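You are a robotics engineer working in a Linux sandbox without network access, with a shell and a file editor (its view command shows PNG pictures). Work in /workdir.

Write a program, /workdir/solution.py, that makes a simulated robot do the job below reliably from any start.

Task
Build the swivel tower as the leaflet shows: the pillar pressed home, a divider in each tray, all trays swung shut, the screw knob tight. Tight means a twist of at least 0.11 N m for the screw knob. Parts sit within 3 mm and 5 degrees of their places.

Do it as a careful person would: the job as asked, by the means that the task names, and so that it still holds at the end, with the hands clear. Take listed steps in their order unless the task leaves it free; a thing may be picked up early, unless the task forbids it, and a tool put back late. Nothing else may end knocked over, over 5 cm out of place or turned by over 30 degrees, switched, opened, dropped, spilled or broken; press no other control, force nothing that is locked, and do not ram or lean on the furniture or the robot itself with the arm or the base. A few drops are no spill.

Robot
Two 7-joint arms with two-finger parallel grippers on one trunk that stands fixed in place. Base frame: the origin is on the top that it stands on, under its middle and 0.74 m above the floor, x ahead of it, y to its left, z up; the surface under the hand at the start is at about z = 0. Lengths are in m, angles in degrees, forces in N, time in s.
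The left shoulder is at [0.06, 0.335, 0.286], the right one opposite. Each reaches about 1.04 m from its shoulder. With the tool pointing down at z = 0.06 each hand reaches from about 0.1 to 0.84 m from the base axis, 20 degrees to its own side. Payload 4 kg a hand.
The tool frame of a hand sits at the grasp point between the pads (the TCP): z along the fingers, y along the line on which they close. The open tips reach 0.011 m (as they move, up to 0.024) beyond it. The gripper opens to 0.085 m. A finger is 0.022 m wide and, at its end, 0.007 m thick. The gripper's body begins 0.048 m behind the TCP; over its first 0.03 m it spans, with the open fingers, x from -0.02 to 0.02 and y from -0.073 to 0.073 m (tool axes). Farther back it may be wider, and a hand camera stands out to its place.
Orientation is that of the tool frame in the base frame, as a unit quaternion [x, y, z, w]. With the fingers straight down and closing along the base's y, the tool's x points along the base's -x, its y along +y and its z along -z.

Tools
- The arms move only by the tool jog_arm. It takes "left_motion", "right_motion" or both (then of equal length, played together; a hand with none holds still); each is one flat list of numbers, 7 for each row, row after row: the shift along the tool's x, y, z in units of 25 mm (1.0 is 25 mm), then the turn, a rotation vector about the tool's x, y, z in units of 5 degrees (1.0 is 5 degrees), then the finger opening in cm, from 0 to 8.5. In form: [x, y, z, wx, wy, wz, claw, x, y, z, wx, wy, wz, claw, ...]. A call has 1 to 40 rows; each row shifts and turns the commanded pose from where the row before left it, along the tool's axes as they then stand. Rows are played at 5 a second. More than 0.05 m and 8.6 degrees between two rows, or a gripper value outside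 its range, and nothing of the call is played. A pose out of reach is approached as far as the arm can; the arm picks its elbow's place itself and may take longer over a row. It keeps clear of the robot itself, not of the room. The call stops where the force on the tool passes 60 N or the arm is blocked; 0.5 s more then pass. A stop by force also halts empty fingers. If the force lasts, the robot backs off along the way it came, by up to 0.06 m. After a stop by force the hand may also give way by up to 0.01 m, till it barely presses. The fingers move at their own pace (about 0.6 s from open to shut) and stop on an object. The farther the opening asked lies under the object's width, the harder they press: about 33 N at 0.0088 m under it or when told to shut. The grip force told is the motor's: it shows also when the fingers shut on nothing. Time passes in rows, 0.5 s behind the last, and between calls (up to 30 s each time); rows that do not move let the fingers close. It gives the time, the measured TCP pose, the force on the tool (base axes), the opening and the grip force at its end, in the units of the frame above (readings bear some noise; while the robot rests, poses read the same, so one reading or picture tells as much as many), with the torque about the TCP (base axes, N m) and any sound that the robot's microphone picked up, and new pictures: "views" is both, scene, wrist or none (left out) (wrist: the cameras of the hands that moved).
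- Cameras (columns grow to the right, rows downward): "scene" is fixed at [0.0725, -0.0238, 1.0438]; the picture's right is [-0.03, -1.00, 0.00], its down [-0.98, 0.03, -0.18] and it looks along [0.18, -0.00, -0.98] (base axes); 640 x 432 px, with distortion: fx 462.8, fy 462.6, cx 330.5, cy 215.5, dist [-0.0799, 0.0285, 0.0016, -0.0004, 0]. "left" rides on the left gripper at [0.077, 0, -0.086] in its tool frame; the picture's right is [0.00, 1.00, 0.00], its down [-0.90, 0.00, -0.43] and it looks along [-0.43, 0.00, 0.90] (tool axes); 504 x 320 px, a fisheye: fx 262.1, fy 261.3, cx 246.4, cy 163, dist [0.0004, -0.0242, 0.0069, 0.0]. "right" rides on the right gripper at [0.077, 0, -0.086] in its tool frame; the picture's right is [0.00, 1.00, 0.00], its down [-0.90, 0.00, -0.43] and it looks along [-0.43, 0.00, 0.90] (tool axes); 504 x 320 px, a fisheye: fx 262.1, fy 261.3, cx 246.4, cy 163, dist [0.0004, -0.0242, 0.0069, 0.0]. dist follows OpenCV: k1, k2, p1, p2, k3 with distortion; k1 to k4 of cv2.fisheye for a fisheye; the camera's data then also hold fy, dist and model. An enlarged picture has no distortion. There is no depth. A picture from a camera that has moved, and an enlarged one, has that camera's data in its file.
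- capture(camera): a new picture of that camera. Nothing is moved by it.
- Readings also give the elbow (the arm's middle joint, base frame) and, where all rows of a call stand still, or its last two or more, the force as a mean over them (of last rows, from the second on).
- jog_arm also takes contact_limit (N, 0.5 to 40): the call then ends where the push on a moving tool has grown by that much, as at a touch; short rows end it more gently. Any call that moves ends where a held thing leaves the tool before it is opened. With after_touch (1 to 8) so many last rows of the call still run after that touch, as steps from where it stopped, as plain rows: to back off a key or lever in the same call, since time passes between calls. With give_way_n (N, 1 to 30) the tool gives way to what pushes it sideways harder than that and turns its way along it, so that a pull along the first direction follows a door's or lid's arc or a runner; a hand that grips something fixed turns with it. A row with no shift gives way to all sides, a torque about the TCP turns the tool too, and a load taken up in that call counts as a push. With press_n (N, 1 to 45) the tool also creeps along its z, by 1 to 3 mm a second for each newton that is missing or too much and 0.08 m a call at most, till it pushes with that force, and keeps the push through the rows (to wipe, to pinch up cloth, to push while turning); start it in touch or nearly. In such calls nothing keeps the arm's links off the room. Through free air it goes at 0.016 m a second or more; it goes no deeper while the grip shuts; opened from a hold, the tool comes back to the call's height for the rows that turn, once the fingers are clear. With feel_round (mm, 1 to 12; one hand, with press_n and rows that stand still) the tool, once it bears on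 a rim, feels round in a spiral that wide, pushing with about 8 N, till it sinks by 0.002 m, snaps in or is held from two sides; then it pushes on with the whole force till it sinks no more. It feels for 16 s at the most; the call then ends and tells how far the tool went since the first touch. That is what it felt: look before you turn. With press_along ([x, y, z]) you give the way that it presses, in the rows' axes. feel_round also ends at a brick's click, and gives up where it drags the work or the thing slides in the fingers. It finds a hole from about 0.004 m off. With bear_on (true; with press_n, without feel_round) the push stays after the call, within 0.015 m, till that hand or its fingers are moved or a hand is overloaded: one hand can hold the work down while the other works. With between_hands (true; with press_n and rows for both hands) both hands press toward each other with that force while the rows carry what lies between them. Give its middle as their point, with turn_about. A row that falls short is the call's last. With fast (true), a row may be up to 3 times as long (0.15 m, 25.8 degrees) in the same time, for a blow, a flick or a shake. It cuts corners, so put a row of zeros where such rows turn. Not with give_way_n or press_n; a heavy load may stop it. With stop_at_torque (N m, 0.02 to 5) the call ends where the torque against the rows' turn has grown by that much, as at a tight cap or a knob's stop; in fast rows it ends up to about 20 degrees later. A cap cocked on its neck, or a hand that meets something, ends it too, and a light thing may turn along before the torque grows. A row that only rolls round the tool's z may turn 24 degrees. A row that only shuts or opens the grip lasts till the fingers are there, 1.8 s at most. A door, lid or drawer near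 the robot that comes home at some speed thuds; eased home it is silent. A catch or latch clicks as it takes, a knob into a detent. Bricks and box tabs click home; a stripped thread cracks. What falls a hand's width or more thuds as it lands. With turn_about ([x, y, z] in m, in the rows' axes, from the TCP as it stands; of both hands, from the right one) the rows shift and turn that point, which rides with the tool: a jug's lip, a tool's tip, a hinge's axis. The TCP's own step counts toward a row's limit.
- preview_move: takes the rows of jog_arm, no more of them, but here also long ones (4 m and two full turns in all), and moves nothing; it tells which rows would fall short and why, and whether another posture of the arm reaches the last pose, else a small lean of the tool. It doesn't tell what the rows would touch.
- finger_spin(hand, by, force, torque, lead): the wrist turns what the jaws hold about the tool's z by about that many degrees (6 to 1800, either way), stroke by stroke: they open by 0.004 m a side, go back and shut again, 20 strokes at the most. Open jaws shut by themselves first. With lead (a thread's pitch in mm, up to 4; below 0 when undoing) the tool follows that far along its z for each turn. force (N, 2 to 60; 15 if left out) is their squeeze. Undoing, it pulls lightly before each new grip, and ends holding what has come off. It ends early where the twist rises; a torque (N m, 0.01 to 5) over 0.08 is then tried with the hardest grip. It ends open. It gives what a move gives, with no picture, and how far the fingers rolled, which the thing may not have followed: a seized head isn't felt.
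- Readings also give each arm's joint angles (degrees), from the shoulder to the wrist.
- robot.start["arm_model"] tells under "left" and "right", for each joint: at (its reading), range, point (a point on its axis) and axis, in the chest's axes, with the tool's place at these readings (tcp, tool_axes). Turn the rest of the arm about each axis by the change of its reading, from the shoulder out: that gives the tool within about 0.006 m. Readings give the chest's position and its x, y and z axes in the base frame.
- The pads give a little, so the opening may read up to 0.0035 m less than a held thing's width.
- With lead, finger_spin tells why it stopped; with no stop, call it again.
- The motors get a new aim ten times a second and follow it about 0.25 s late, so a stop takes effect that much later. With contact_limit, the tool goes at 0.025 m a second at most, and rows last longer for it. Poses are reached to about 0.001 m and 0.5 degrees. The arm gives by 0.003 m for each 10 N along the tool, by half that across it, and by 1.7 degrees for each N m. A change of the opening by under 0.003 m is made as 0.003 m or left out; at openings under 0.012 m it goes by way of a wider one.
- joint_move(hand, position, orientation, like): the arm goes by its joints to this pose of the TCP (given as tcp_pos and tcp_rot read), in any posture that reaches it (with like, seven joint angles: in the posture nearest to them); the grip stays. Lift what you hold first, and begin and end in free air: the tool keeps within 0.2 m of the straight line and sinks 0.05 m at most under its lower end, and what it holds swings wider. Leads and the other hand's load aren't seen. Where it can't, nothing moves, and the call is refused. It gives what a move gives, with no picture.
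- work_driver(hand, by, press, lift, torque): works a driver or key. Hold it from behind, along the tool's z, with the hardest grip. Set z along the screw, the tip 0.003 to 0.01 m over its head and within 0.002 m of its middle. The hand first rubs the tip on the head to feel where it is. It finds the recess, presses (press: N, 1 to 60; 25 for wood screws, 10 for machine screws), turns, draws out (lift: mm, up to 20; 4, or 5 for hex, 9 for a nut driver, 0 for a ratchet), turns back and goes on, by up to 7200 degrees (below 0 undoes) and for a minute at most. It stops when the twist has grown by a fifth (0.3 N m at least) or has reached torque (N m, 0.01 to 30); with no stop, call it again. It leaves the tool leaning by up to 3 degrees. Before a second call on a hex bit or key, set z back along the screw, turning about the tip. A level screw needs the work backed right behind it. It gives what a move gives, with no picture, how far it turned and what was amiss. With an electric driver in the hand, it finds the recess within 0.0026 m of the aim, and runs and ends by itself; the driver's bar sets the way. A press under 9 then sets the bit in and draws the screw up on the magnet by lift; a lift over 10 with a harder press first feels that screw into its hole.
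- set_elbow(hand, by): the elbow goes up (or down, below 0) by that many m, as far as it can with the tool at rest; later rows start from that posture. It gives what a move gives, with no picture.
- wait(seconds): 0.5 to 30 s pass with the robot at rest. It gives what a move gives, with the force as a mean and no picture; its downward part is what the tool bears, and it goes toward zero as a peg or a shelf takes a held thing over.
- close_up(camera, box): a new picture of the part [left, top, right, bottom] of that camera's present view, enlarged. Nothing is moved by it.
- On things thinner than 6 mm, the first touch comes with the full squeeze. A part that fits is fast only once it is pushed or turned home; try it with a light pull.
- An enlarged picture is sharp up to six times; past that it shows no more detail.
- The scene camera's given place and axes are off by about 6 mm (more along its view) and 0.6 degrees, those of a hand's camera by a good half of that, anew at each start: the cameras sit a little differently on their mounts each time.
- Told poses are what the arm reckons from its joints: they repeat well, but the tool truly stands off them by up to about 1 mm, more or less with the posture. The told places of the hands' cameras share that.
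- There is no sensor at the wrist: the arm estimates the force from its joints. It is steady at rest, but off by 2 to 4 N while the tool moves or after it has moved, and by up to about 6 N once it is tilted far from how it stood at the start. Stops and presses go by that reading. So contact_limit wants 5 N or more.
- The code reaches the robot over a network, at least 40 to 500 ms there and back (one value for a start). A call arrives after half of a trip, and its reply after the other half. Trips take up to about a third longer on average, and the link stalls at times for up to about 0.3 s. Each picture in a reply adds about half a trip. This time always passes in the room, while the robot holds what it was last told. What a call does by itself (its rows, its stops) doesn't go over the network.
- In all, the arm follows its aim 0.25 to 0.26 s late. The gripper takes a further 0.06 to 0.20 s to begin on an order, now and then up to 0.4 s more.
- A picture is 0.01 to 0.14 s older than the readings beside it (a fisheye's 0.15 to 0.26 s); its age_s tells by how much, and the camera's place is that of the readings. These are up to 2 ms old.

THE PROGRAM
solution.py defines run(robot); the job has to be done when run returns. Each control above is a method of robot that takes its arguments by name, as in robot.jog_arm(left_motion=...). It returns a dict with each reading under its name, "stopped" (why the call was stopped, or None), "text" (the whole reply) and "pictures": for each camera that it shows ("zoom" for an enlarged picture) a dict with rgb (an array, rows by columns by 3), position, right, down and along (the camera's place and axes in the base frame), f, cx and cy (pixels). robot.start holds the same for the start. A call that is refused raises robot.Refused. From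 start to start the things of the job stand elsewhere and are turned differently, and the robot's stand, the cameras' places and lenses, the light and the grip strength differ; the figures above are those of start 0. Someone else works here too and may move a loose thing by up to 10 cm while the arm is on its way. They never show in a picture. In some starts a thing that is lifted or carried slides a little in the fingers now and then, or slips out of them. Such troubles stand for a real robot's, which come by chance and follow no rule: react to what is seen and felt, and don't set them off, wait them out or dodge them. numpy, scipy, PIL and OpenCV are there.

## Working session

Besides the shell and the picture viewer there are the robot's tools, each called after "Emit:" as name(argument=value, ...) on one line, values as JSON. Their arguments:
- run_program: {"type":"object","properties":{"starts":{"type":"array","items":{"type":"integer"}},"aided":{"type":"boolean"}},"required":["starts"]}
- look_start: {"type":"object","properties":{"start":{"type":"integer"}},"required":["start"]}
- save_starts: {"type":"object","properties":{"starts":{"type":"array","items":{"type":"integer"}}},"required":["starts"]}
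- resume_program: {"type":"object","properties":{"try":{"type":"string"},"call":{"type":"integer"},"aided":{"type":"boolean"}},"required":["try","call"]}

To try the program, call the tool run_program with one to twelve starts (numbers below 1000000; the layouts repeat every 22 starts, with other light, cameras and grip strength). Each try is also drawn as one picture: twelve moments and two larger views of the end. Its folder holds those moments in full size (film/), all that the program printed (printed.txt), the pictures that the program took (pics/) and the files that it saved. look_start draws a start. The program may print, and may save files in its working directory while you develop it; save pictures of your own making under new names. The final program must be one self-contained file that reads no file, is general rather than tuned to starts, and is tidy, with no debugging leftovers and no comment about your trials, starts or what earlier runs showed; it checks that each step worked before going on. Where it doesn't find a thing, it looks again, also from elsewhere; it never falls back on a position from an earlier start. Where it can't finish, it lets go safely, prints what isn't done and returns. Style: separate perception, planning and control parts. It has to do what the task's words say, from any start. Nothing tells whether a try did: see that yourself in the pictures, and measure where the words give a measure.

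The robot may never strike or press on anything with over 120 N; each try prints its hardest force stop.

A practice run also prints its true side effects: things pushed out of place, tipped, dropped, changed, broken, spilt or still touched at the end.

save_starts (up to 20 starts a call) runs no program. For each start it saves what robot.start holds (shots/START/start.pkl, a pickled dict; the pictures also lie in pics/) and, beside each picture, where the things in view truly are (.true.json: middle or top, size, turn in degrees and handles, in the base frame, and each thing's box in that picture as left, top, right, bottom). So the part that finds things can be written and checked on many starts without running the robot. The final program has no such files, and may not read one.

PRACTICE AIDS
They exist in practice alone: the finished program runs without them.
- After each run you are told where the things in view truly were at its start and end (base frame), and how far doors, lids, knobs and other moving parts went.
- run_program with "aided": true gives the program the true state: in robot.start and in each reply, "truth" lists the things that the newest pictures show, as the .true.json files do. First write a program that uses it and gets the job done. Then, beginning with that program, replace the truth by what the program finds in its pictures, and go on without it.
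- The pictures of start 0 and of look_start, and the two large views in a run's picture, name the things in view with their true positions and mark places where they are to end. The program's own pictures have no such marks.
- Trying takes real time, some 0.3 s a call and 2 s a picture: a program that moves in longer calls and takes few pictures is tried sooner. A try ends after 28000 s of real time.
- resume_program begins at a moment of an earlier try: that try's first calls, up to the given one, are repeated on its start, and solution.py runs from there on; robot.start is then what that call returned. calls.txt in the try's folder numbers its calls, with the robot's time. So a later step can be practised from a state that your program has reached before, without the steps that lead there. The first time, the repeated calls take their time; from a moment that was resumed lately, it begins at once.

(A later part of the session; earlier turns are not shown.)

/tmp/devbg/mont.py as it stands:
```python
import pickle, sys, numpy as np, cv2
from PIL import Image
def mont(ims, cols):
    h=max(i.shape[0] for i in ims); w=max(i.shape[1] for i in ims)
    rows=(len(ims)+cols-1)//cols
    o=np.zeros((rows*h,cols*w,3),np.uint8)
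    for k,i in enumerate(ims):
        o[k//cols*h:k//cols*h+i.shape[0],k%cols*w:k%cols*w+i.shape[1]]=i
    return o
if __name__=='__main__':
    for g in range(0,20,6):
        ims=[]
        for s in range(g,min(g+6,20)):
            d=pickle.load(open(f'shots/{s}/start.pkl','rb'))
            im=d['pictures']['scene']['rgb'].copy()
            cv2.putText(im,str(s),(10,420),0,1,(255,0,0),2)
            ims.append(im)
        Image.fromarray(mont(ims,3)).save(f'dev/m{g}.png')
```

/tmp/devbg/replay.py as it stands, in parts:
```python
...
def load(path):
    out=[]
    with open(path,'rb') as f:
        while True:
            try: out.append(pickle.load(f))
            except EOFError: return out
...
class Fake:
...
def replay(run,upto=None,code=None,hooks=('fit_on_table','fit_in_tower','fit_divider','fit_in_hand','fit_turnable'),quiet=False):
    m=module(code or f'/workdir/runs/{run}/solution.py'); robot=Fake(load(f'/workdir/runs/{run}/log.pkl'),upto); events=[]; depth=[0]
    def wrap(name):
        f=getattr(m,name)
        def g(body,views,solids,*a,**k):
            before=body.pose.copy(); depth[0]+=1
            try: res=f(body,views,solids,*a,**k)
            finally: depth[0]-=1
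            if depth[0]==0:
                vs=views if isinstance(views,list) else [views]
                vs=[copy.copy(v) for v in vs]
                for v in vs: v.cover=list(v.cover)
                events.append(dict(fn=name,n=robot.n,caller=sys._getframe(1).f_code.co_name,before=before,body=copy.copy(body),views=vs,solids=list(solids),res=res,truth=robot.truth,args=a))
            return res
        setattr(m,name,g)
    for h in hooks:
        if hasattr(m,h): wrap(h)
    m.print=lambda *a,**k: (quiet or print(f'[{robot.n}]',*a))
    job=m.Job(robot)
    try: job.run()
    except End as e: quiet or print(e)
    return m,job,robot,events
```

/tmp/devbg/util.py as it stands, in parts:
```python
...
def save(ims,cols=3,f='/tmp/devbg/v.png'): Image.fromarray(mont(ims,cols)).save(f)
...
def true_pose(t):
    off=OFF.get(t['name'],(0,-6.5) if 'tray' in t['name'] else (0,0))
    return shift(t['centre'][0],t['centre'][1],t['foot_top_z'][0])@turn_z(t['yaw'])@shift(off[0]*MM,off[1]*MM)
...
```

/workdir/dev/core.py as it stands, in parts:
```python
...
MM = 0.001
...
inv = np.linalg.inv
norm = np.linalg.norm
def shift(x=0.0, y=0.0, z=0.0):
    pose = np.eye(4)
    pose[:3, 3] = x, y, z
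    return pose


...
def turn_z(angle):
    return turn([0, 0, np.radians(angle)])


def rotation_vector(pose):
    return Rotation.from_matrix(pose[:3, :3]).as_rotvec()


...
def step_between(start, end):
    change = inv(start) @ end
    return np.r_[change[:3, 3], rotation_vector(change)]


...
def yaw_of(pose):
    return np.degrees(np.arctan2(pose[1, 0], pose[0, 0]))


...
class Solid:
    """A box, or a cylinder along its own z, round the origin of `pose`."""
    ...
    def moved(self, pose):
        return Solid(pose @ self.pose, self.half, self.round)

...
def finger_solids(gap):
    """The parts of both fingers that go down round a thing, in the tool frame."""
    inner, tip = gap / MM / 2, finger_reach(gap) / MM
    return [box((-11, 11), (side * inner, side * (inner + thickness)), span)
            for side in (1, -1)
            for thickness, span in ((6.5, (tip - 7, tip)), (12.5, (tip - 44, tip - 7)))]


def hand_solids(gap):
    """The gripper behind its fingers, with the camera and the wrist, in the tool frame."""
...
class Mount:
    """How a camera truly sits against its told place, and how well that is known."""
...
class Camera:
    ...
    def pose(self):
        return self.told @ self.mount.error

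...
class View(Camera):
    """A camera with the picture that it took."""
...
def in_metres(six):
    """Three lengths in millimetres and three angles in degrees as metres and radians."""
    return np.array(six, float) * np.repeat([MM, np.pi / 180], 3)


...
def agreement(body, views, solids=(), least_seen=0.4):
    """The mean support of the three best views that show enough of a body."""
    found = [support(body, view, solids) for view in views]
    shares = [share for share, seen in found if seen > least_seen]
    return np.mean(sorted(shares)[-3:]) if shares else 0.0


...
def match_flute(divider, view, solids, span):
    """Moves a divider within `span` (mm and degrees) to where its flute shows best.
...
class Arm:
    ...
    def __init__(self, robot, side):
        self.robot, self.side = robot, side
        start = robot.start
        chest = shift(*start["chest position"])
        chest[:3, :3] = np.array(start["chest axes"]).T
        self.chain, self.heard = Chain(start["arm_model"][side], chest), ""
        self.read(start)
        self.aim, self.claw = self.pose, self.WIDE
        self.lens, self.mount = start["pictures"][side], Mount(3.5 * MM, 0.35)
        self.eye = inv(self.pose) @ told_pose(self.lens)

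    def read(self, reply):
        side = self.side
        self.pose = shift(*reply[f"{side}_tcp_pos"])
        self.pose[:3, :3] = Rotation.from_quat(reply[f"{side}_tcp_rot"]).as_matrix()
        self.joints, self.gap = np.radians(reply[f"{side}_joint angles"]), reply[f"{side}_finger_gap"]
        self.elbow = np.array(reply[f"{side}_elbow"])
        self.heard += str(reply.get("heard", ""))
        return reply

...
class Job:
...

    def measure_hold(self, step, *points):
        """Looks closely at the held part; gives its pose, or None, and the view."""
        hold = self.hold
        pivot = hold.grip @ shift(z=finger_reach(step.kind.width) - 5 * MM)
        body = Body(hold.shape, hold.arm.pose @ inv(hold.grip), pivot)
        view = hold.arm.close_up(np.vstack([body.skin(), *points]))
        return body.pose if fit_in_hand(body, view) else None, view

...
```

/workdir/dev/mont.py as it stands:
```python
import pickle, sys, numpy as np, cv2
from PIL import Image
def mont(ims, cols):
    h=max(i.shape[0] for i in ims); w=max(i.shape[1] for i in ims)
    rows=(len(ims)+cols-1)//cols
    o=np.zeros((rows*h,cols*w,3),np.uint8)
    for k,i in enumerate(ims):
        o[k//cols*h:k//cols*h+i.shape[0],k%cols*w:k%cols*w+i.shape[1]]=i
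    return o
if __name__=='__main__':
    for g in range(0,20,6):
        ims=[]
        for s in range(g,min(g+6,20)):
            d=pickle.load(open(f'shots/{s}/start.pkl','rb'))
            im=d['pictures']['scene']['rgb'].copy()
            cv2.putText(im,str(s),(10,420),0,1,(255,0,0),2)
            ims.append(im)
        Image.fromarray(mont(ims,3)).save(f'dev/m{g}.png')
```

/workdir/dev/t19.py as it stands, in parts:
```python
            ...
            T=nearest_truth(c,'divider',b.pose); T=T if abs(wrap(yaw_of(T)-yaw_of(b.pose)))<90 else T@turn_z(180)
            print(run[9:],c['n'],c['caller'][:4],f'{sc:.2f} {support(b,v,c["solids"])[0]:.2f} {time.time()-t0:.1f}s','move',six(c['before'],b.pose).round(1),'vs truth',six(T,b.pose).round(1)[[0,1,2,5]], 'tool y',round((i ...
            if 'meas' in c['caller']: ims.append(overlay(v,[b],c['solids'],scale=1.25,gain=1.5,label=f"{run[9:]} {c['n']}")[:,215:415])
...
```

Emit:
run_program(starts=[0,2,5,12], aided=true)

```text
start 0: the program ran to its end; ended at 550 s after 370 calls; force stops 0; side effects: none; picture: runs/010_start0/film.png
truly, at the start (base frame, m): tower foot middle [0.259, -0.058, 0.076], turned 17.0 degrees; blue round tray middle [0.276, -0.271, 0.012], turned -22.0 degrees; white divider middle [0.48, -0.233, 0.018], turned 0.0 degrees; green round tray middle [0.207, 0.213, 0.012], turned -80.0 degrees; white divider middle [0.48, -0.259, 0.018], turned 0.0 degrees; yellow round tray middle [0.396, -0.148, 0.012], turned -1.0 degrees; white divider middle [0.48, -0.285, 0.018], turned 0.0 degrees; orange round tray middle [0.266, 0.096, 0.012], turned -78.0 degrees; white divider middle [0.48, -0.311, 0.018], turned 0.0 degrees; red round tray middle [0.449, 0.125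, 0.012], turned 102.0 degrees; white divider middle [0.48, -0.337, 0.018], turned 0.0 degrees; tower lid middle [0.419, -0.006, 0.012], turned -77.0 degrees; white pillar middle [0.475, -0.13, 0.068], turned -90.0 degrees; screw knob middle [0.379, -0.297, 0.011], turned 85.0 degrees; leaflet middle [0.639, -0.09, 0.133], turned -90.0 degrees; jute twine reel middle [0.395, 0.215, 0.022], turned -90.0 degrees
truly, at the end (base frame, m): tower foot middle [0.258, -0.056, 0.076], turned 17.0 degrees; blue round tray middle [0.264, -0.057, 0.027], turned 16.0 degrees; green round tray middle [0.264, -0.057, 0.051], turned 16.0 degrees; yellow round tray middle [0.264, -0.057, 0.075], turned 16.0 degrees; orange round tray middle [0.265, -0.057, 0.099], turned 17.0 degrees; red round tray middle [0.265, -0.057, 0.123], turned 17.0 degrees; white divider middle [0.266, -0.063, 0.124], turned 17.0 degrees; tower lid middle [0.254, -0.056, 0.148], turned 17.0 degrees; white pillar middle [0.219, -0.078, 0.08], turned -58.0 degrees; screw knob middle [0.379, -0.297, 0.011], turned 85.0 degrees; sloping panel middle [0.355, -0.437, 0.043], turned -90.0 degrees; sloping panel middle [0.355, -0.471, 0.043], turned -90.0 degrees; yellow pot lid middle [0.49, -0.448, 0.013], turned -90.0 degrees; sloping panel middle [0.355, -0.505, 0.043], turned -90.0 degrees; sloping panel middle [0.355, -0.539, 0.043], turned -90.0 degrees; orange pot lid middle [0.49, -0.528, 0.013], turned -90.0 degrees
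lid True 2.521416500288365
lid: it does not sit right
lid False 3.1868839204745036
lid: it does not sit right
lid True 3.408575716219525
lid: it does not sit right
lid True 3.9216986703531074
lid: it does not sit right
lid True 3.6178276980161903
lid: it does not sit right
lid True 3.6770795415025646
lid: it does not sit right
Stopped, as the lid would not go into its place. Not done: lid, knob.

start 2: the program crashed; ended at 502 s after 305 calls; force stops 0; side effects: none; picture: runs/010_start2/film.png
truly, at the start (base frame, m): tower foot middle [0.193, 0.019, 0.076], turned 37.0 degrees; blue round tray middle [0.206, -0.16, 0.012], turned -154.0 degrees; white divider middle [0.48, -0.133, 0.018], turned 0.0 degrees; green round tray middle [0.249, 0.329, 0.012], turned 61.0 degrees; white divider middle [0.48, -0.159, 0.018], turned 0.0 degrees; yellow round tray middle [0.335, -0.188, 0.012], turned -165.0 degrees; white divider middle [0.48, -0.185, 0.018], turned 0.0 degrees; orange round tray middle [0.245, 0.193, 0.012], turned -69.0 degrees; white divider middle [0.48, -0.211, 0.018], turned 0.0 degrees; red round tray middle [0.391, 0.219, 0.012], turned 88.0 degrees; white divider middle [0.48, -0.237, 0.018], turned 0.0 degrees; tower lid middle [0.435, 0.101, 0.012], turned -87.0 degrees; white pillar middle [0.475, -0.03, 0.068], turned -90.0 degrees; screw knob middle [0.332, 0.011, 0.011], turned -168.0 degrees; jute twine reel middle [0.395, 0.315, 0.022], turned -90.0 degrees; leaflet middle [0.645, 0.028, 0.133], turned -90.0 degrees
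truly, at the end (base frame, m): tower foot middle [0.188, 0.02, 0.076], turned 37.0 degrees; blue round tray middle [0.194, 0.022, 0.027], turned 36.0 degrees; green round tray middle [0.194, 0.022, 0.051], turned 36.0 degrees; yellow round tray middle [0.194, 0.022, 0.075], turned 36.0 degrees; orange round tray middle [0.194, 0.022, 0.099], turned 36.0 degrees; red round tray middle [0.195, 0.021, 0.123], turned 37.0 degrees; white divider middle [0.093, -0.008, 0.018], turned -143.0 degrees; tower lid middle [0.435, 0.101, 0.012], turned -87.0 degrees; white pillar middle [0.159, -0.013, 0.08], turned -53.0 degrees; screw knob middle [0.332, 0.011, 0.011], turned -168.0 degrees; sloping panel middle [0.355, -0.337, 0.043], turned -90.0 degrees; sloping panel middle [0.355, -0.371, 0.043], turned -90.0 degrees; yellow pot lid middle [0.49, -0.348, 0.013], turned -90.0 degrees; sloping panel middle [0.355, -0.405, 0.043], turned -90.0 degrees; black thread reel middle [0.225, -0.29, 0.017], turned -90.0 degrees; sloping panel middle [0.355, -0.439, 0.043], turned -90.0 degrees
divider of the blue tray: it does not sit right
green tray: the right arm fell short: stopped in row 3 (right hand): the held thing left the tool; the commanded pose is now the measured one
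divider of the red tray: it does not sit right
divider of the red tray: the right arm fell short: stopped in row 3 (right hand): the held thing left the tool; the commanded pose is now the measured one
Traceback (most recent call last):
  File "solution.py", line 2114, in run
    Job(_Rec(robot, past)).run()
    ~~~~~~~~~~~~~~~~~~~~~~~~~~^^
  File "solution.py", line 1627, in run
    self.perform(step)
    ~~~~~~~~~~~~^^^^^^
  File "solution.py", line 1638, in perform
    self.fetch(step)
    ~~~~~~~~~~^^^^^^
  File "solution.py", line 1824, in fetch
    self.scene.loose[step.name] = self.look_for(step.name, self.last_seen[step.name])
                                  ~~~~~~~~~~~~~^^^^^^^^^^^^^^^^^^^^^^^^^^^^^^^^^^^^^^
  File "solution.py", line 1703, in look_for
    body = views and self.recognise(name, views, spot, 0.22)
                     ~~~~~~~~~~~~~~^^^^^^^^^^^^^^^^^^^^^^^^^
  File "solution.py", line 1693, in recognise
    return finder.find(name)
           ~~~~~~~~~~~^^^^^^
  File "solution.py", line 763, in find
    return {"foot": self.foot, "rack": self.rack, "pillar": self.pillar, "lid": self.lid,
           ~~~~~~~~~~~~~~~~~~~~~~~~~~~~~~~~~~~~~~~~~~~~~~~~~~~~~~~~~~~~~~~~~~~~~~~~~~~~~~
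KeyError: 'divider of the red tray'

start 5: the program ran to its end; ended at 511 s after 354 calls; force stops 0; side effects: none; picture: runs/010_start5/film.png
truly, at the start (base frame, m): tower foot middle [0.298, 0.027, 0.076], turned -98.0 degrees; blue round tray middle [0.175, -0.141, 0.012], turned -101.0 degrees; white divider middle [0.48, -0.133, 0.018], turned 0.0 degrees; green round tray middle [0.215, 0.33, 0.012], turned -7.0 degrees; white divider middle [0.48, -0.159, 0.018], turned 0.0 degrees; yellow round tray middle [0.333, -0.188, 0.012], turned -142.0 degrees; white divider middle [0.48, -0.185, 0.018], turned 0.0 degrees; orange round tray middle [0.229, 0.173, 0.012], turned -83.0 degrees; white divider middle [0.48, -0.211, 0.018], turned 0.0 degrees; red round tray middle [0.414, 0.194, 0.012], turned -96.0 degrees; white divider middle [0.48, -0.237, 0.018], turned 0.0 degrees; tower lid middle [0.457, 0.068, 0.012], turned -100.0 degrees; white pillar middle [0.475, -0.03, 0.068], turned -90.0 degrees; screw knob middle [0.161, 0.057, 0.011], turned -24.0 degrees; jute twine reel middle [0.395, 0.315, 0.022], turned -90.0 degrees; leaflet middle [0.639, 0.01, 0.133], turned -90.0 degrees
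truly, at the end (base frame, m): tower foot middle [0.3, 0.028, 0.076], turned -100.0 degrees; blue round tray middle [0.297, 0.022, 0.027], turned -101.0 degrees; green round tray middle [0.297, 0.022, 0.051], turned -101.0 degrees; yellow round tray middle [0.297, 0.022, 0.075], turned -100.0 degrees; white divider middle [0.291, 0.025, 0.076], turned 80.0 degrees; orange round tray middle [0.296, 0.023, 0.099], turned -100.0 degrees; white divider middle [0.29, 0.025, 0.1], turned 79.0 degrees; red round tray middle [0.296, 0.023, 0.123], turned -100.0 degrees; white divider middle [0.29, 0.025, 0.124], turned 79.0 degrees; tower lid middle [0.303, 0.03, 0.148], turned -101.0 degrees; white pillar middle [0.299, 0.072, 0.08], turned -101.0 degrees; screw knob middle [0.161, 0.057, 0.011], turned -24.0 degrees; big cardboard bundle middle [0.465, 0.57, 0.018], turned -90.0 degrees; leaflet middle [0.639, 0.01, 0.133], turned -90.0 degrees; jute twine reel middle [0.395, 0.315, 0.022], turned -90.0 degrees; black thread reel middle [0.225, -0.29, 0.017], turned -90.0 degrees
divider of the blue tray: it is not plainly seen in the hand
divider of the green tray: it is not plainly seen in the hand
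divider of the green tray: it is not plainly seen in the hand
divider of the green tray: it met something above its place
lid True 2.846252152671452
lid: it does not sit right
lid True 3.3882233292161223
lid: it does not sit right
lid True 6.366045344405352
lid: it met something above its place
lid True 4.777247718832617
lid: it met something above its place
lid True 5.964757874265813
lid: it met something above its place
lid: it is not plainly seen in the hand
Stopped, as the lid would not go into its place. Not done: lid, knob.

start 12: the program ran to its end; ended at 576 s after 380 calls; force stops 0; side effects: none; picture: runs/010_start12/film.png
truly, at the start (base frame, m): tower foot middle [0.229, -0.074, 0.076], turned 15.0 degrees; blue round tray middle [0.055, -0.162, 0.012], turned 12.0 degrees; white divider middle [0.48, -0.233, 0.018], turned 0.0 degrees; green round tray middle [0.279, 0.23, 0.012], turned 180.0 degrees; white divider middle [0.48, -0.259, 0.018], turned 0.0 degrees; yellow round tray middle [0.352, -0.293, 0.012], turned -167.0 degrees; white divider middle [0.48, -0.285, 0.018], turned 0.0 degrees; orange round tray middle [0.196, 0.106, 0.012], turned -102.0 degrees; white divider middle [0.48, -0.311, 0.018], turned 0.0 degrees; red round tray middle [0.356, 0.097, 0.012], turned -96.0 degrees; white divider middle [0.48, -0.337, 0.018], turned 0.0 degrees; tower lid middle [0.462, -0.038, 0.012], turned 19.0 degrees; white pillar middle [0.475, -0.13, 0.068], turned -90.0 degrees; screw knob middle [0.399, -0.17, 0.011], turned -168.0 degrees; leaflet middle [0.642, -0.084, 0.133], turned -90.0 degrees; jute twine reel middle [0.395, 0.215, 0.022], turned -90.0 degrees
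truly, at the end (base frame, m): tower foot middle [0.226, -0.075, 0.076], turned 14.0 degrees; blue round tray middle [0.233, -0.076, 0.027], turned 14.0 degrees; green round tray middle [0.233, -0.076, 0.051], turned 14.0 degrees; yellow round tray middle [0.233, -0.076, 0.075], turned 14.0 degrees; orange round tray middle [0.233, -0.076, 0.099], turned 14.0 degrees; red round tray middle [0.233, -0.076, 0.123], turned 14.0 degrees; white divider middle [0.235, -0.083, 0.124], turned 14.0 degrees; tower lid middle [0.223, -0.073, 0.148], turned 14.0 degrees; white pillar middle [0.187, -0.094, 0.08], turned -122.0 degrees; screw knob middle [0.399, -0.17, 0.011], turned -168.0 degrees; sloping panel middle [0.355, -0.437, 0.043], turned -90.0 degrees; sloping panel middle [0.355, -0.471, 0.043], turned -90.0 degrees; yellow pot lid middle [0.49, -0.448, 0.013], turned -90.0 degrees; sloping panel middle [0.355, -0.505, 0.043], turned -90.0 degrees; sloping panel middle [0.355, -0.539, 0.043], turned -90.0 degrees; orange pot lid middle [0.49, -0.528, 0.013], turned -90.0 degrees
divider of the orange tray: it met something above its place
divider of the orange tray: it met something above its place
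lid True 3.608949551386936
lid: it does not sit right
lid True 3.189887536923508
lid: it does not sit right
lid True 3.366462707592277
lid: it does not sit right
lid False 3.024165972318332
lid: it does not sit right
lid True 5.902763540645645
lid: it met something above its place
lid True 3.8101791568159182
lid: it does not sit right
Stopped, as the lid would not go into its place. Not done: lid, knob.
```

```bash
cd /workdir/dev; cat /tmp/bg.txt | cut -c1-250 | grep -v "kn[LR][0-9]* | T" ; wc -l /tmp/bg.txt; cat > r5.py <<'E'
from util import *; from replay import *
run=sys.argv[1]; key=sys.argv[2]; log=load(f'/workdir/runs/{run}/log.pkl')
for n in eval(sys.argv[3]):
    name,kw,r=log[n]
    if isinstance(r,str): print(n,name,'REFUSED',r[:200]); continue
    h='left' if 'left_motion' in kw or kw.get('hand')=='left' or kw.get('camera')=='left' else 'right'
    o=f"{n} {name[:5]} {h[0]}"
    if h+'_tcp_pos' in r:
        p=np.array(r[h+'_tcp_pos']); o+=f" t{r['clock']:.0f} {(p/MM).round().astype(int).tolist()} g{r[h+'_finger_gap']/MM:.1f} F{np.round(r[h+'_wrist_force']).astype(int).tolist()} {'cl' if 'contact_limit' in kw else ''} {(r['stopped'] or '')[26:60]} {r.get('heard','')}"
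    T=[t for t in r.get('truth',[]) if key in t['name'] and not (key=='divider' and abs(t['centre'][2]-0.018)<1e-4 and t['yaw']==0)]
    if key=='divider': T=T[-1:]
    print(o,[((np.array(t['centre'])/MM).round().astype(int).tolist(),t['yaw'],t['tilt']) for t in T])
E
python3 - <<'E'
from replay import *
for run in ('010_start2',):
    log=load(f'/workdir/runs/{run}/log.pkl')
    for n,(name,kw,r) in enumerate(log):
        if isinstance(r,dict) and 'left the tool' in (r['stopped'] or ''): print(n,r['text'][r['text'].index('chest axes'):])
E
```

```text
806 piR0 blR0 dR3 grL1 dR3 yeR0 dR3 orL1 dR1 reL1 dR0 liL1 knR0> knR0> knR0> knR0> knR0> [knob: it keeps getting away] [Stopped, as the knob would not go into its place. Not done: ] | T401 c111 sw118 e1 g49
909 piR3 blR1 dR3 grL1 dR2 yeR2 dR4 [d yellow tray: the right arm has no free way] [Stopped, as the d yellow tray would not go into its place. N] | T195 c6 sw55 e0 g58
1209 piR0 blR2 [d blue tray: no arm can bring it to its place] [Stopped, as the d blue tray would not go into its place. Not] | T66 c1 sw38 e0 g89
817 piR0 blR0 dR3 grL1 dR3 yeR0 dR3 orL1 dR1 reL1 dR0 liL1 knR0> knR0> knR0> knR0> knR0> [knob: it keeps getting away] [Stopped, as the knob would not go into its place. Not done: ] | T393 c77 sw45 e0 g49
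40 /tmp/bg.txt
103 chest axes: [[1.0, 0.0, 0.0], [0.0, 1.0, 0.0], [0.0, 0.0, 1.0]]
stopped in row 3 (right hand): the held thing left the tool; the commanded pose is now the measured one
293 chest axes: [[1.0, 0.0, 0.0], [0.0, 1.0, 0.0], [0.0, 0.0, 1.0]]
stopped in row 3 (right hand): the held thing left the tool; the commanded pose is now the measured one
```

```bash
cd /workdir/dev; python3 r5.py 010_start2 green 'range(97,116)'; python3 r5.py 010_start2 divider 'range(276,300)'; ls ../runs/010_start2/pics | tail -5
```

```text
97 jog_a r t169 [278, 291, 95] g17.6 F[0, 1, -1]    [([249, 329, 12], 61.0, 0)]
98 close r [([249, 329, 12], 61.0, 0)]
99 jog_a r t170 [278, 291, 59] g17.6 F[0, 0, -1]    [([249, 329, 12], 61.0, 0)]
100 jog_a r t172 [277, 290, 37] g17.6 F[0, 0, -2] cl   [([249, 329, 12], 61.0, 0)]
101 jog_a r t173 [277, 290, 37] g4.0 F[0, 0, -2]    [([251, 327, 12], 60.0, 0)]
102 jog_a r t175 [277, 291, 53] g4.0 F[0, 1, -1] cl   [([251, 328, 28], 60.0, 0)]
103 jog_a r t176 [277, 290, 84] g0.0 F[0, 1, -2]  nd): the held thing left the tool;  [([252, 328, 12], 59.0, 0)]
104 jog_a r t177 [277, 290, 83] g0.0 F[0, 1, -2]    [([252, 328, 12], 59.0, 0)]
105 jog_a r t178 [277, 290, 83] g18.0 F[0, 1, -2]    [([252, 328, 12], 59.0, 0)]
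106 jog_a r t180 [277, 291, 114] g18.0 F[0, 2, -2] cl   [([252, 328, 12], 59.0, 0)]
107 jog_a r t182 [277, 291, 134] g18.0 F[0, 1, -2]    [([252, 328, 12], 59.0, 0)]
108 jog_a r t185 [417, -200, 320] g18.0 F[-1, 0, -2]    [([252, 328, 12], 59.0, 0)]
109 jog_a l t187 [329, 300, 339] g12.1 F[1, 1, -1]    [([252, 328, 12], 59.0, 0)]
110 captu l [([252, 328, 12], 59.0, 0)]
111 jog_a l t191 [330, 300, 339] g12.1 F[-1, 1, -2]    [([252, 328, 12], 59.0, 0)]
112 captu l [([252, 328, 12], 59.0, 0)]
113 jog_a l t195 [330, 300, 339] g12.1 F[-1, 0, -1]    [([252, 328, 12], 59.0, 0)]
114 captu l [([252, 328, 12], 59.0, 0)]
115 jog_a l t200 [-7, 704, 321] g12.1 F[0, 0, 0]    [([252, 328, 12], 59.0, 0)]
276 close r [([200, 18, 124], 38.0, 0)]
277 jog_a r t461 [197, 14, 149] g3.3 F[-2, 2, -1] cl   [([198, 16, 124], 37.0, 0)]
278 jog_a r t462 [197, 14, 149] g12.1 F[-2, 1, -1]    [([197, 16, 124], 36.0, 0)]
279 jog_a r t463 [198, 14, 179] g12.1 F[-1, 1, -2]    [([197, 16, 124], 36.0, 0)]
280 jog_a r t464 [173, 47, 199] g12.1 F[0, 0, -1]    [([197, 16, 124], 36.0, 0)]
281 close r [([197, 16, 124], 36.0, 0)]
282 jog_a r t466 [174, 46, 199] g12.1 F[0, 0, -2]    [([197, 16, 124], 36.0, 0)]
283 jog_a r t467 [174, 46, 199] g14.7 F[0, 0, -2]    [([197, 16, 124], 36.0, 0)]
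284 jog_a r t469 [174, 46, 227] g14.7 F[0, 0, -2] cl   [([197, 16, 124], 36.0, 0)]
285 jog_a r t470 [174, 46, 227] g14.7 F[0, 0, -2]    [([197, 16, 124], 36.0, 0)]
286 jog_a r t471 [198, 15, 213] g14.7 F[-1, 0, -1]    [([197, 16, 124], 36.0, 0)]
287 close r [([197, 16, 124], 36.0, 0)]
288 jog_a r t473 [198, 14, 175] g14.7 F[0, 0, -1]    [([197, 16, 124], 36.0, 0)]
289 jog_a r t474 [198, 14, 152] g14.7 F[-2, 1, -1] cl   [([197, 16, 124], 36.0, 0)]
290 jog_a r t476 [198, 15, 152] g3.3 F[-2, 1, -2]    [([198, 15, 124], 37.0, 2)]
291 jog_a r t477 [199, 14, 170] g3.3 F[0, 0, -2] cl   [([198, 15, 142], 37.0, 2)]
292 jog_a r t478 [198, 15, 200] g3.3 F[0, 0, -2]    [([197, 16, 172], 37.0, 2)]
293 jog_a r t480 [147, 26, 213] g0.0 F[0, 0, -2]  nd): the held thing left the tool;  [([93, -8, 18], -143.0, 167)]
294 jog_a r t481 [147, 26, 213] g0.0 F[0, 0, -2]    [([93, -8, 18], -143.0, 167)]
295 jog_a r t482 [147, 26, 213] g14.1 F[0, 0, -2]    [([93, -8, 18], -143.0, 167)]
296 jog_a r t483 [147, 26, 228] g14.1 F[-1, 0, -2] cl   [([93, -8, 18], -143.0, 167)]
297 jog_a r t484 [147, 26, 227] g14.1 F[-1, 0, -2]    [([93, -8, 18], -143.0, 167)]
298 jog_a r t487 [417, -201, 319] g14.1 F[-1, 0, -2]    [([93, -8, 18], -143.0, 167)]
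299 jog_a l t489 [220, -1, 340] g14.1 F[0, 0, -1]    [([93, -8, 18], -143.0, 167)]
340_left.png
342_left.json
342_left.png
345_left.json
345_left.png
```

```bash
cd /workdir/dev; cat > r1.py <<'E'
from util import *; from replay import *
run=sys.argv[1]; key=sys.argv[2]
m,job,robot,ev=replay(run)
names={getattr(m,k):k for k in ('TRAY','DIVIDER','PILLAR','LID','KNOB','FOOT')}
for i,e in enumerate(ev):
    nm=names.get(e['body'].shape,'tower')
    if key not in nm+e['caller']: continue
    off=inv(e['before'])@e['body'].pose; P=e['body'].pose
    T=[true_pose(t) for t in e['truth'] if nm.lower() in t['name']]
    tr=''
    if T:
        T=min(T,key=lambda p:norm(p[:3,3]-P[:3,3]))
        if nm=='DIVIDER' and abs(wrap(yaw_of(T)-yaw_of(P)))>90: T=T@turn_z(180)
        tr=(step_between(T,P)/in_metres([1]*6)).round(1)[[0,1,2,5]]
    sc=m.match_flute(copy.copy(e['body']),e['views'][0],e['solids'],(0,)*6) if nm=='DIVIDER' else m.agreement(e['body'],e['views'],e['solids'],0.08)
    print(i,e['n'],nm[:3],e['caller'][:7],f'{sc:.2f}','mv',(off[:3,3]/MM).round(1),np.degrees(rotation_vector(off)).round(1),'tr',tr)
E
sed -i 's/        def g(body,views,solids,\*a,\*\*k):/        def g(body,views,*a,**k):/; s/            try: res=f(body,views,solids,\*a,\*\*k)/            solids=a[0] if a else []\n            try: res=f(body,views,*a,**k)/; s/^    except End as e: quiet or print(e)/    except End as e: quiet or print(e)\n    except KeyError as e: print("KeyError",e)/' replay.py; python3 r1.py 010_start2 DIV > /tmp/a.txt & python3 r1.py 010_start5 DIV > /tmp/b.txt; wait; cat /tmp/a.txt /tmp/b.txt | grep -v "look_ag\|^\[.*lid"
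```

```text
[72] divider of the blue tray: it does not sit right
[103] green tray: the right arm fell short: stopped in row 3 (right hand): the held thing left the tool; the commanded pose is now the measured one
[281] divider of the red tray: it does not sit right
[293] divider of the red tray: the right arm fell short: stopped in row 3 (right hand): the held thing left the tool; the commanded pose is now the measured one
KeyError 'divider of the red tray'
8 64 DIV measure 0.83 mv [ 0.6 -0.6 -0.9] [-0.1 -0.   0.1] tr [-1.2 -0.6 -1.2 -0.4]
9 67 DIV measure 0.83 mv [-0.1 -0.1  0.5] [ 0.1  0.  -0.3] tr [-1.6 -0.5 -0.8 -0.6]
10 72 DIV inspect 0.98 mv [-0.5 -0.  -2.7] [ 0.  -0.  -0.5] tr [ 1.   0.6 -3.1 -0.1]
12 87 DIV measure 0.78 mv [-1.1  0.4  2.6] [-0.  0. -0.] tr [ 0.7  0.3 -0.4  0.1]
13 90 DIV measure 0.83 mv [-0.2  0.2 -0.1] [-0.  -0.  -0.1] tr [ 1.   0.5 -0.7 -0.5]
14 95 DIV inspect 0.98 mv [ 0.2 -0.1 -0.4] [0.  0.  0.1] tr [ 1.1  0.5 -0.6 -0.5]
21 148 DIV measure 0.64 mv [0.7 1.3 1.3] [-0.   0.   0.1] tr [0.2 0.8 0.8 0.5]
22 151 DIV measure 0.61 mv [-1.9  0.2  0.7] [ 0.   0.1 -0.1] tr [-1.8  1.3  1.7  0.4]
23 156 DIV inspect 0.96 mv [-0.6  0.3  0.7] [-0.  -0.  -0.1] tr [ 0.  -1.4  1.   0.3]
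29 190 DIV measure 0.65 mv [-0.9  1.2  2.7] [-0.   0.   0.1] tr [-1.   1.4  1.7  0.1]
30 193 DIV measure 0.59 mv [ 1.  -0.  -0.9] [ 0.   0.  -0.1] tr [ 0.   1.3  0.8 -0.2]
31 198 DIV inspect 0.98 mv [-0.4  0.2  0.8] [-0.  -0.   0.3] tr [ 1.  -1.   1.5  0.2]
37 231 DIV measure 0.81 mv [ 0.2 -0.6  1. ] [ 0. -0.  0.] tr [-2.6 -1.3  0.6 -0.2]
38 234 DIV measure 0.84 mv [ 1.  -0.4  1.5] [-0.  -0.  -0.1] tr [-1.  -1.5  2.1  0.6]
39 239 DIV inspect 0.99 mv [-0.  -0.2  0.7] [-0.  -0.   0.1] tr [-1.  -2.2  1.4 -0.1]
45 273 DIV measure 0.85 mv [ 0.2 -0.6  1.5] [ 0.  -0.1  0. ] tr [-1.3 -1.7  0.9  0.1]
46 276 DIV measure 0.78 mv [ 0.4 -0.3  0.8] [ 0.  -0.   0.2] tr [-0.9 -1.6  2.4  0.4]
47 281 DIV inspect 0.93 mv [-0.7  0.1  2.9] [-0.  -0.   0.1] tr [ 0.3 -1.5  3.2  0.6]
[63] divider of the blue tray: it is not plainly seen in the hand
[111] divider of the green tray: it is not plainly seen in the hand
[118] divider of the green tray: it is not plainly seen in the hand
[128] divider of the green tray: it met something above its place
8 63 DIV measure 0.27 mv [-0.7  0.5  1.3] [-0.3 -0.   0.8] tr [-0.5  0.3  1.3  0.3]
9 70 DIV measure 0.40 mv [-2.4 -0.   1.7] [-0.1  0.1  0.1] tr [-1.6 -0.1  1.   0. ]
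10 73 DIV measure 0.62 mv [ 0.5  0.1 -0. ] [-0.   0.   0.1] tr [-1.6 -0.2  1.4  0. ]
11 78 DIV inspect 0.99 mv [-0.6 -0.  -0.2] [ 0. -0. -0.] tr [-0.4  0.2 -0.  -0. ]
17 111 DIV measure 0.28 mv [ 4.3  0.5 -1.7] [-0.2 -0.1  0.5] tr [ 4.6  0.1 -1.8  0.6]
18 118 DIV measure 0.32 mv [ 2.8  0.5 -1.5] [-0.2  0.   0.5] tr [ 3.5 -0.3 -2.   0.6]
19 125 DIV measure 0.48 mv [-1.  -0.2  1.3] [-0.1  0.1  0.2] tr [-0.8 -1.   1.3  0.3]
20 128 DIV measure 0.34 mv [ 1.1  0.6 -0.8] [-0.2 -0.1  0.5] tr [0.2 0.  0.2 0.7]
21 135 DIV measure 0.55 mv [ 2.7 -0.2 -1.9] [ 0.   0.  -0.1] tr [ 2.4 -1.  -0.7  0.2]
22 138 DIV measure 0.39 mv [-0.8  0.7  0.6] [-0.2 -0.1  0.5] tr [1.3 0.3 0.2 0.9]
23 143 DIV inspect 0.99 mv [-0.2 -0.4 -1.3] [ 0.  -0.  -0.3] tr [-0.4 -0.3 -0.8  0. ]
29 174 DIV measure 0.65 mv [ 0.2  0.7 -0.6] [ 0.1 -0.  -0.2] tr [-1.4  0.3 -0.3 -0.1]
30 177 DIV measure 0.67 mv [ 0.4 -0.4  2.4] [-0.  -0.   0.1] tr [-1.1 -0.2  2.5 -0. ]
31 182 DIV inspect 0.99 mv [-0.5  0.4 -0.1] [ 0.  -0.  -0.2] tr [ 0.2  1.5 -0.3 -0.6]
37 217 DIV measure 0.56 mv [ 1.6 -0.2  1.5] [ 0.   0.  -0.2] tr [-1.   0.5  1.6 -0.7]
38 220 DIV measure 0.57 mv [-0.3  0.5 -0.7] [ 0.  -0.  -0.7] tr [-1.3  0.8  0.2 -1.5]
39 225 DIV inspect 0.99 mv [0.2 0.2 0.3] [ 0.   0.  -0.3] tr [ 1.3 -0.5  0.8  0.2]
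45 256 DIV measure 0.53 mv [-0.1 -0.1 -0.4] [ 0.   0.  -0.1] tr [-1.8  1.1 -0.4 -0.6]
46 259 DIV measure 0.42 mv [0.6 0.3 1.7] [ 0.   0.  -0.4] tr [-0.6  0.6  1.7 -0.7]
47 264 DIV inspect 0.99 mv [-0.4  0.   0.2] [ 0.   0.  -0.2] tr [ 1.4 -0.3  0.8  0.2]
```

```bash
cd /workdir/dev; cat > cases.py <<'E'
"""cases(run): fits of a recorded run, with views rebuilt for the present code."""
from util import *; from replay import *
import core
def tool(r,h):
    P=shift(*r[h+'_tcp_pos']); P[:3,:3]=Rotation.from_quat(r[h+'_tcp_rot']).as_matrix(); return P
def conv(s): return Solid(s.pose,s.half,s.round)
def cases(run,upto=None):
    f=f'/tmp/cases_{run}.pkl'
    try: return pickle.load(open(f,'rb'))
    except FileNotFoundError: pass
    m,job,robot,ev=replay(run,upto,quiet=True); out=[]; M={}
    for h,a in job.arms.items(): M[h]=Mount(1,1); M[h].error=a.mount.error; M[h].weight=a.mount.weight
    names={getattr(m,k):k for k in ('TRAY','DIVIDER','PILLAR','LID','KNOB','FOOT')}
    for e in ev:
        v=e['views'][0]; h=[k for k,a in job.arms.items() if a.mount is v.mount][0]
        r=next(x[2] for x in robot.log[e['n']::-1] if isinstance(x[2],dict) and h+'_tcp_pos' in x[2])
        out.append(dict(n=e['n'],caller=e['caller'],shape=names.get(e['body'].shape,'tower'),picture=v.picture,mount=M[h],side=h,tool=tool(r,h),gap=r[h+'_finger_gap'],before=e['before'],after=e['body'].pose,pivot=e['body'].pivot,solids=[conv(s) for s in e['solids']],truth=e['truth'],res=e['res']))
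    pickle.dump(out,open(f,'wb')); return out
def view_of(c): return View(c['picture'],c['mount'],[s.moved(c['tool']) for s in hand_solids(c['gap'])+finger_solids(c['gap'])])
def six(a,b): return step_between(a,b)/in_metres([1]*6)
def nearest_truth(c,key,pose):
    T=[true_pose(t) for t in c['truth'] if key in t['name']]
    return min(T,key=lambda p:norm(p[:3,3]-pose[:3,3])) if T else None
if __name__=='__main__':
    for r in sys.argv[1:]: cases(r)
E
python3 cases.py 010_start0 010_start2 & python3 cases.py 010_start5 010_start12; wait; cat > t18.py <<'E'
from cases import *
ims=[]
for c in cases('010_start5'):
    if c['shape']=='DIVIDER' and c['n'] in (63,111,128,138,259):
        ims.append(np.clip((c['picture']['rgb']/255.)**0.5*255,0,255).astype(np.uint8)[:,152:352].copy()); cv2.putText(ims[-1],str(c['n']),(2,16),0,0.5,(255,255,0),1)
for c in cases('010_start12'):
    if c['shape']=='DIVIDER' and c['caller']=='measure_hold':
        print(c['n'],c['res'],six(c['before'],c['after']).round(1),[(t['centre'],t['yaw'],t['tilt']) for t in c['truth'] if 'div' in t['name'] and t['centre'][2]>0.09][-1:])
save(ims,8)
E
python3 t18.py; grep -n "" ../runs/010_start12/printed.txt | head -3
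```

```text
KeyError 'divider of the red tray'
64 True [ 0.4 -0.8  0.7 -0.  -0.   0.1] []
67 True [-0.5 -0.1 -1.2 -0.  -0.   0.1] []
108 True [-0.5  2.1  1.1 -0.1 -0.   0.2] []
111 True [ 2.1  0.  -1.3 -0.1  0.   0.1] []
147 True [ 1.2  2.3 -3.7 -0.2 -2.1  0.4] [([0.237, -0.083, 0.108], -164.0, 0)]
150 True [ 6.8 -0.2  0.3  0.1  0.  -0.3] []
187 True [-6.5 -1.1  3.   0.  -0.   0. ] [([0.238, -0.081, 0.13], 17.0, 0)]
196 True [ 6.5  1.2 -2.1 -0.  -0.  -0.2] [([0.23, -0.085, 0.128], -163.0, 0)]
199 False [-1.1  0.6 -1.1 -0.   0.  -0.7] [([0.235, -0.083, 0.1], -165.0, 0)]
206 True [-0.1  0.1 -0.3 -0.  -0.  -0.2] [([0.234, -0.083, 0.131], -165.0, 0)]
209 True [-0.9 -0.  -1.  -0.   0.  -0.4] [([0.234, -0.084, 0.1], -165.0, 0)]
246 True [ 0.3 -0.7 -0.5  0.   0.   0.2] [([0.237, -0.083, 0.155], 15.0, 0)]
249 True [ 5.8  0.1 -3.4  0.  -0.  -0.2] [([0.236, -0.083, 0.124], 14.0, 0)]
1:divider of the orange tray: it met something above its place
2:divider of the orange tray: it met something above its place
3:lid True 3.608949551386936
```

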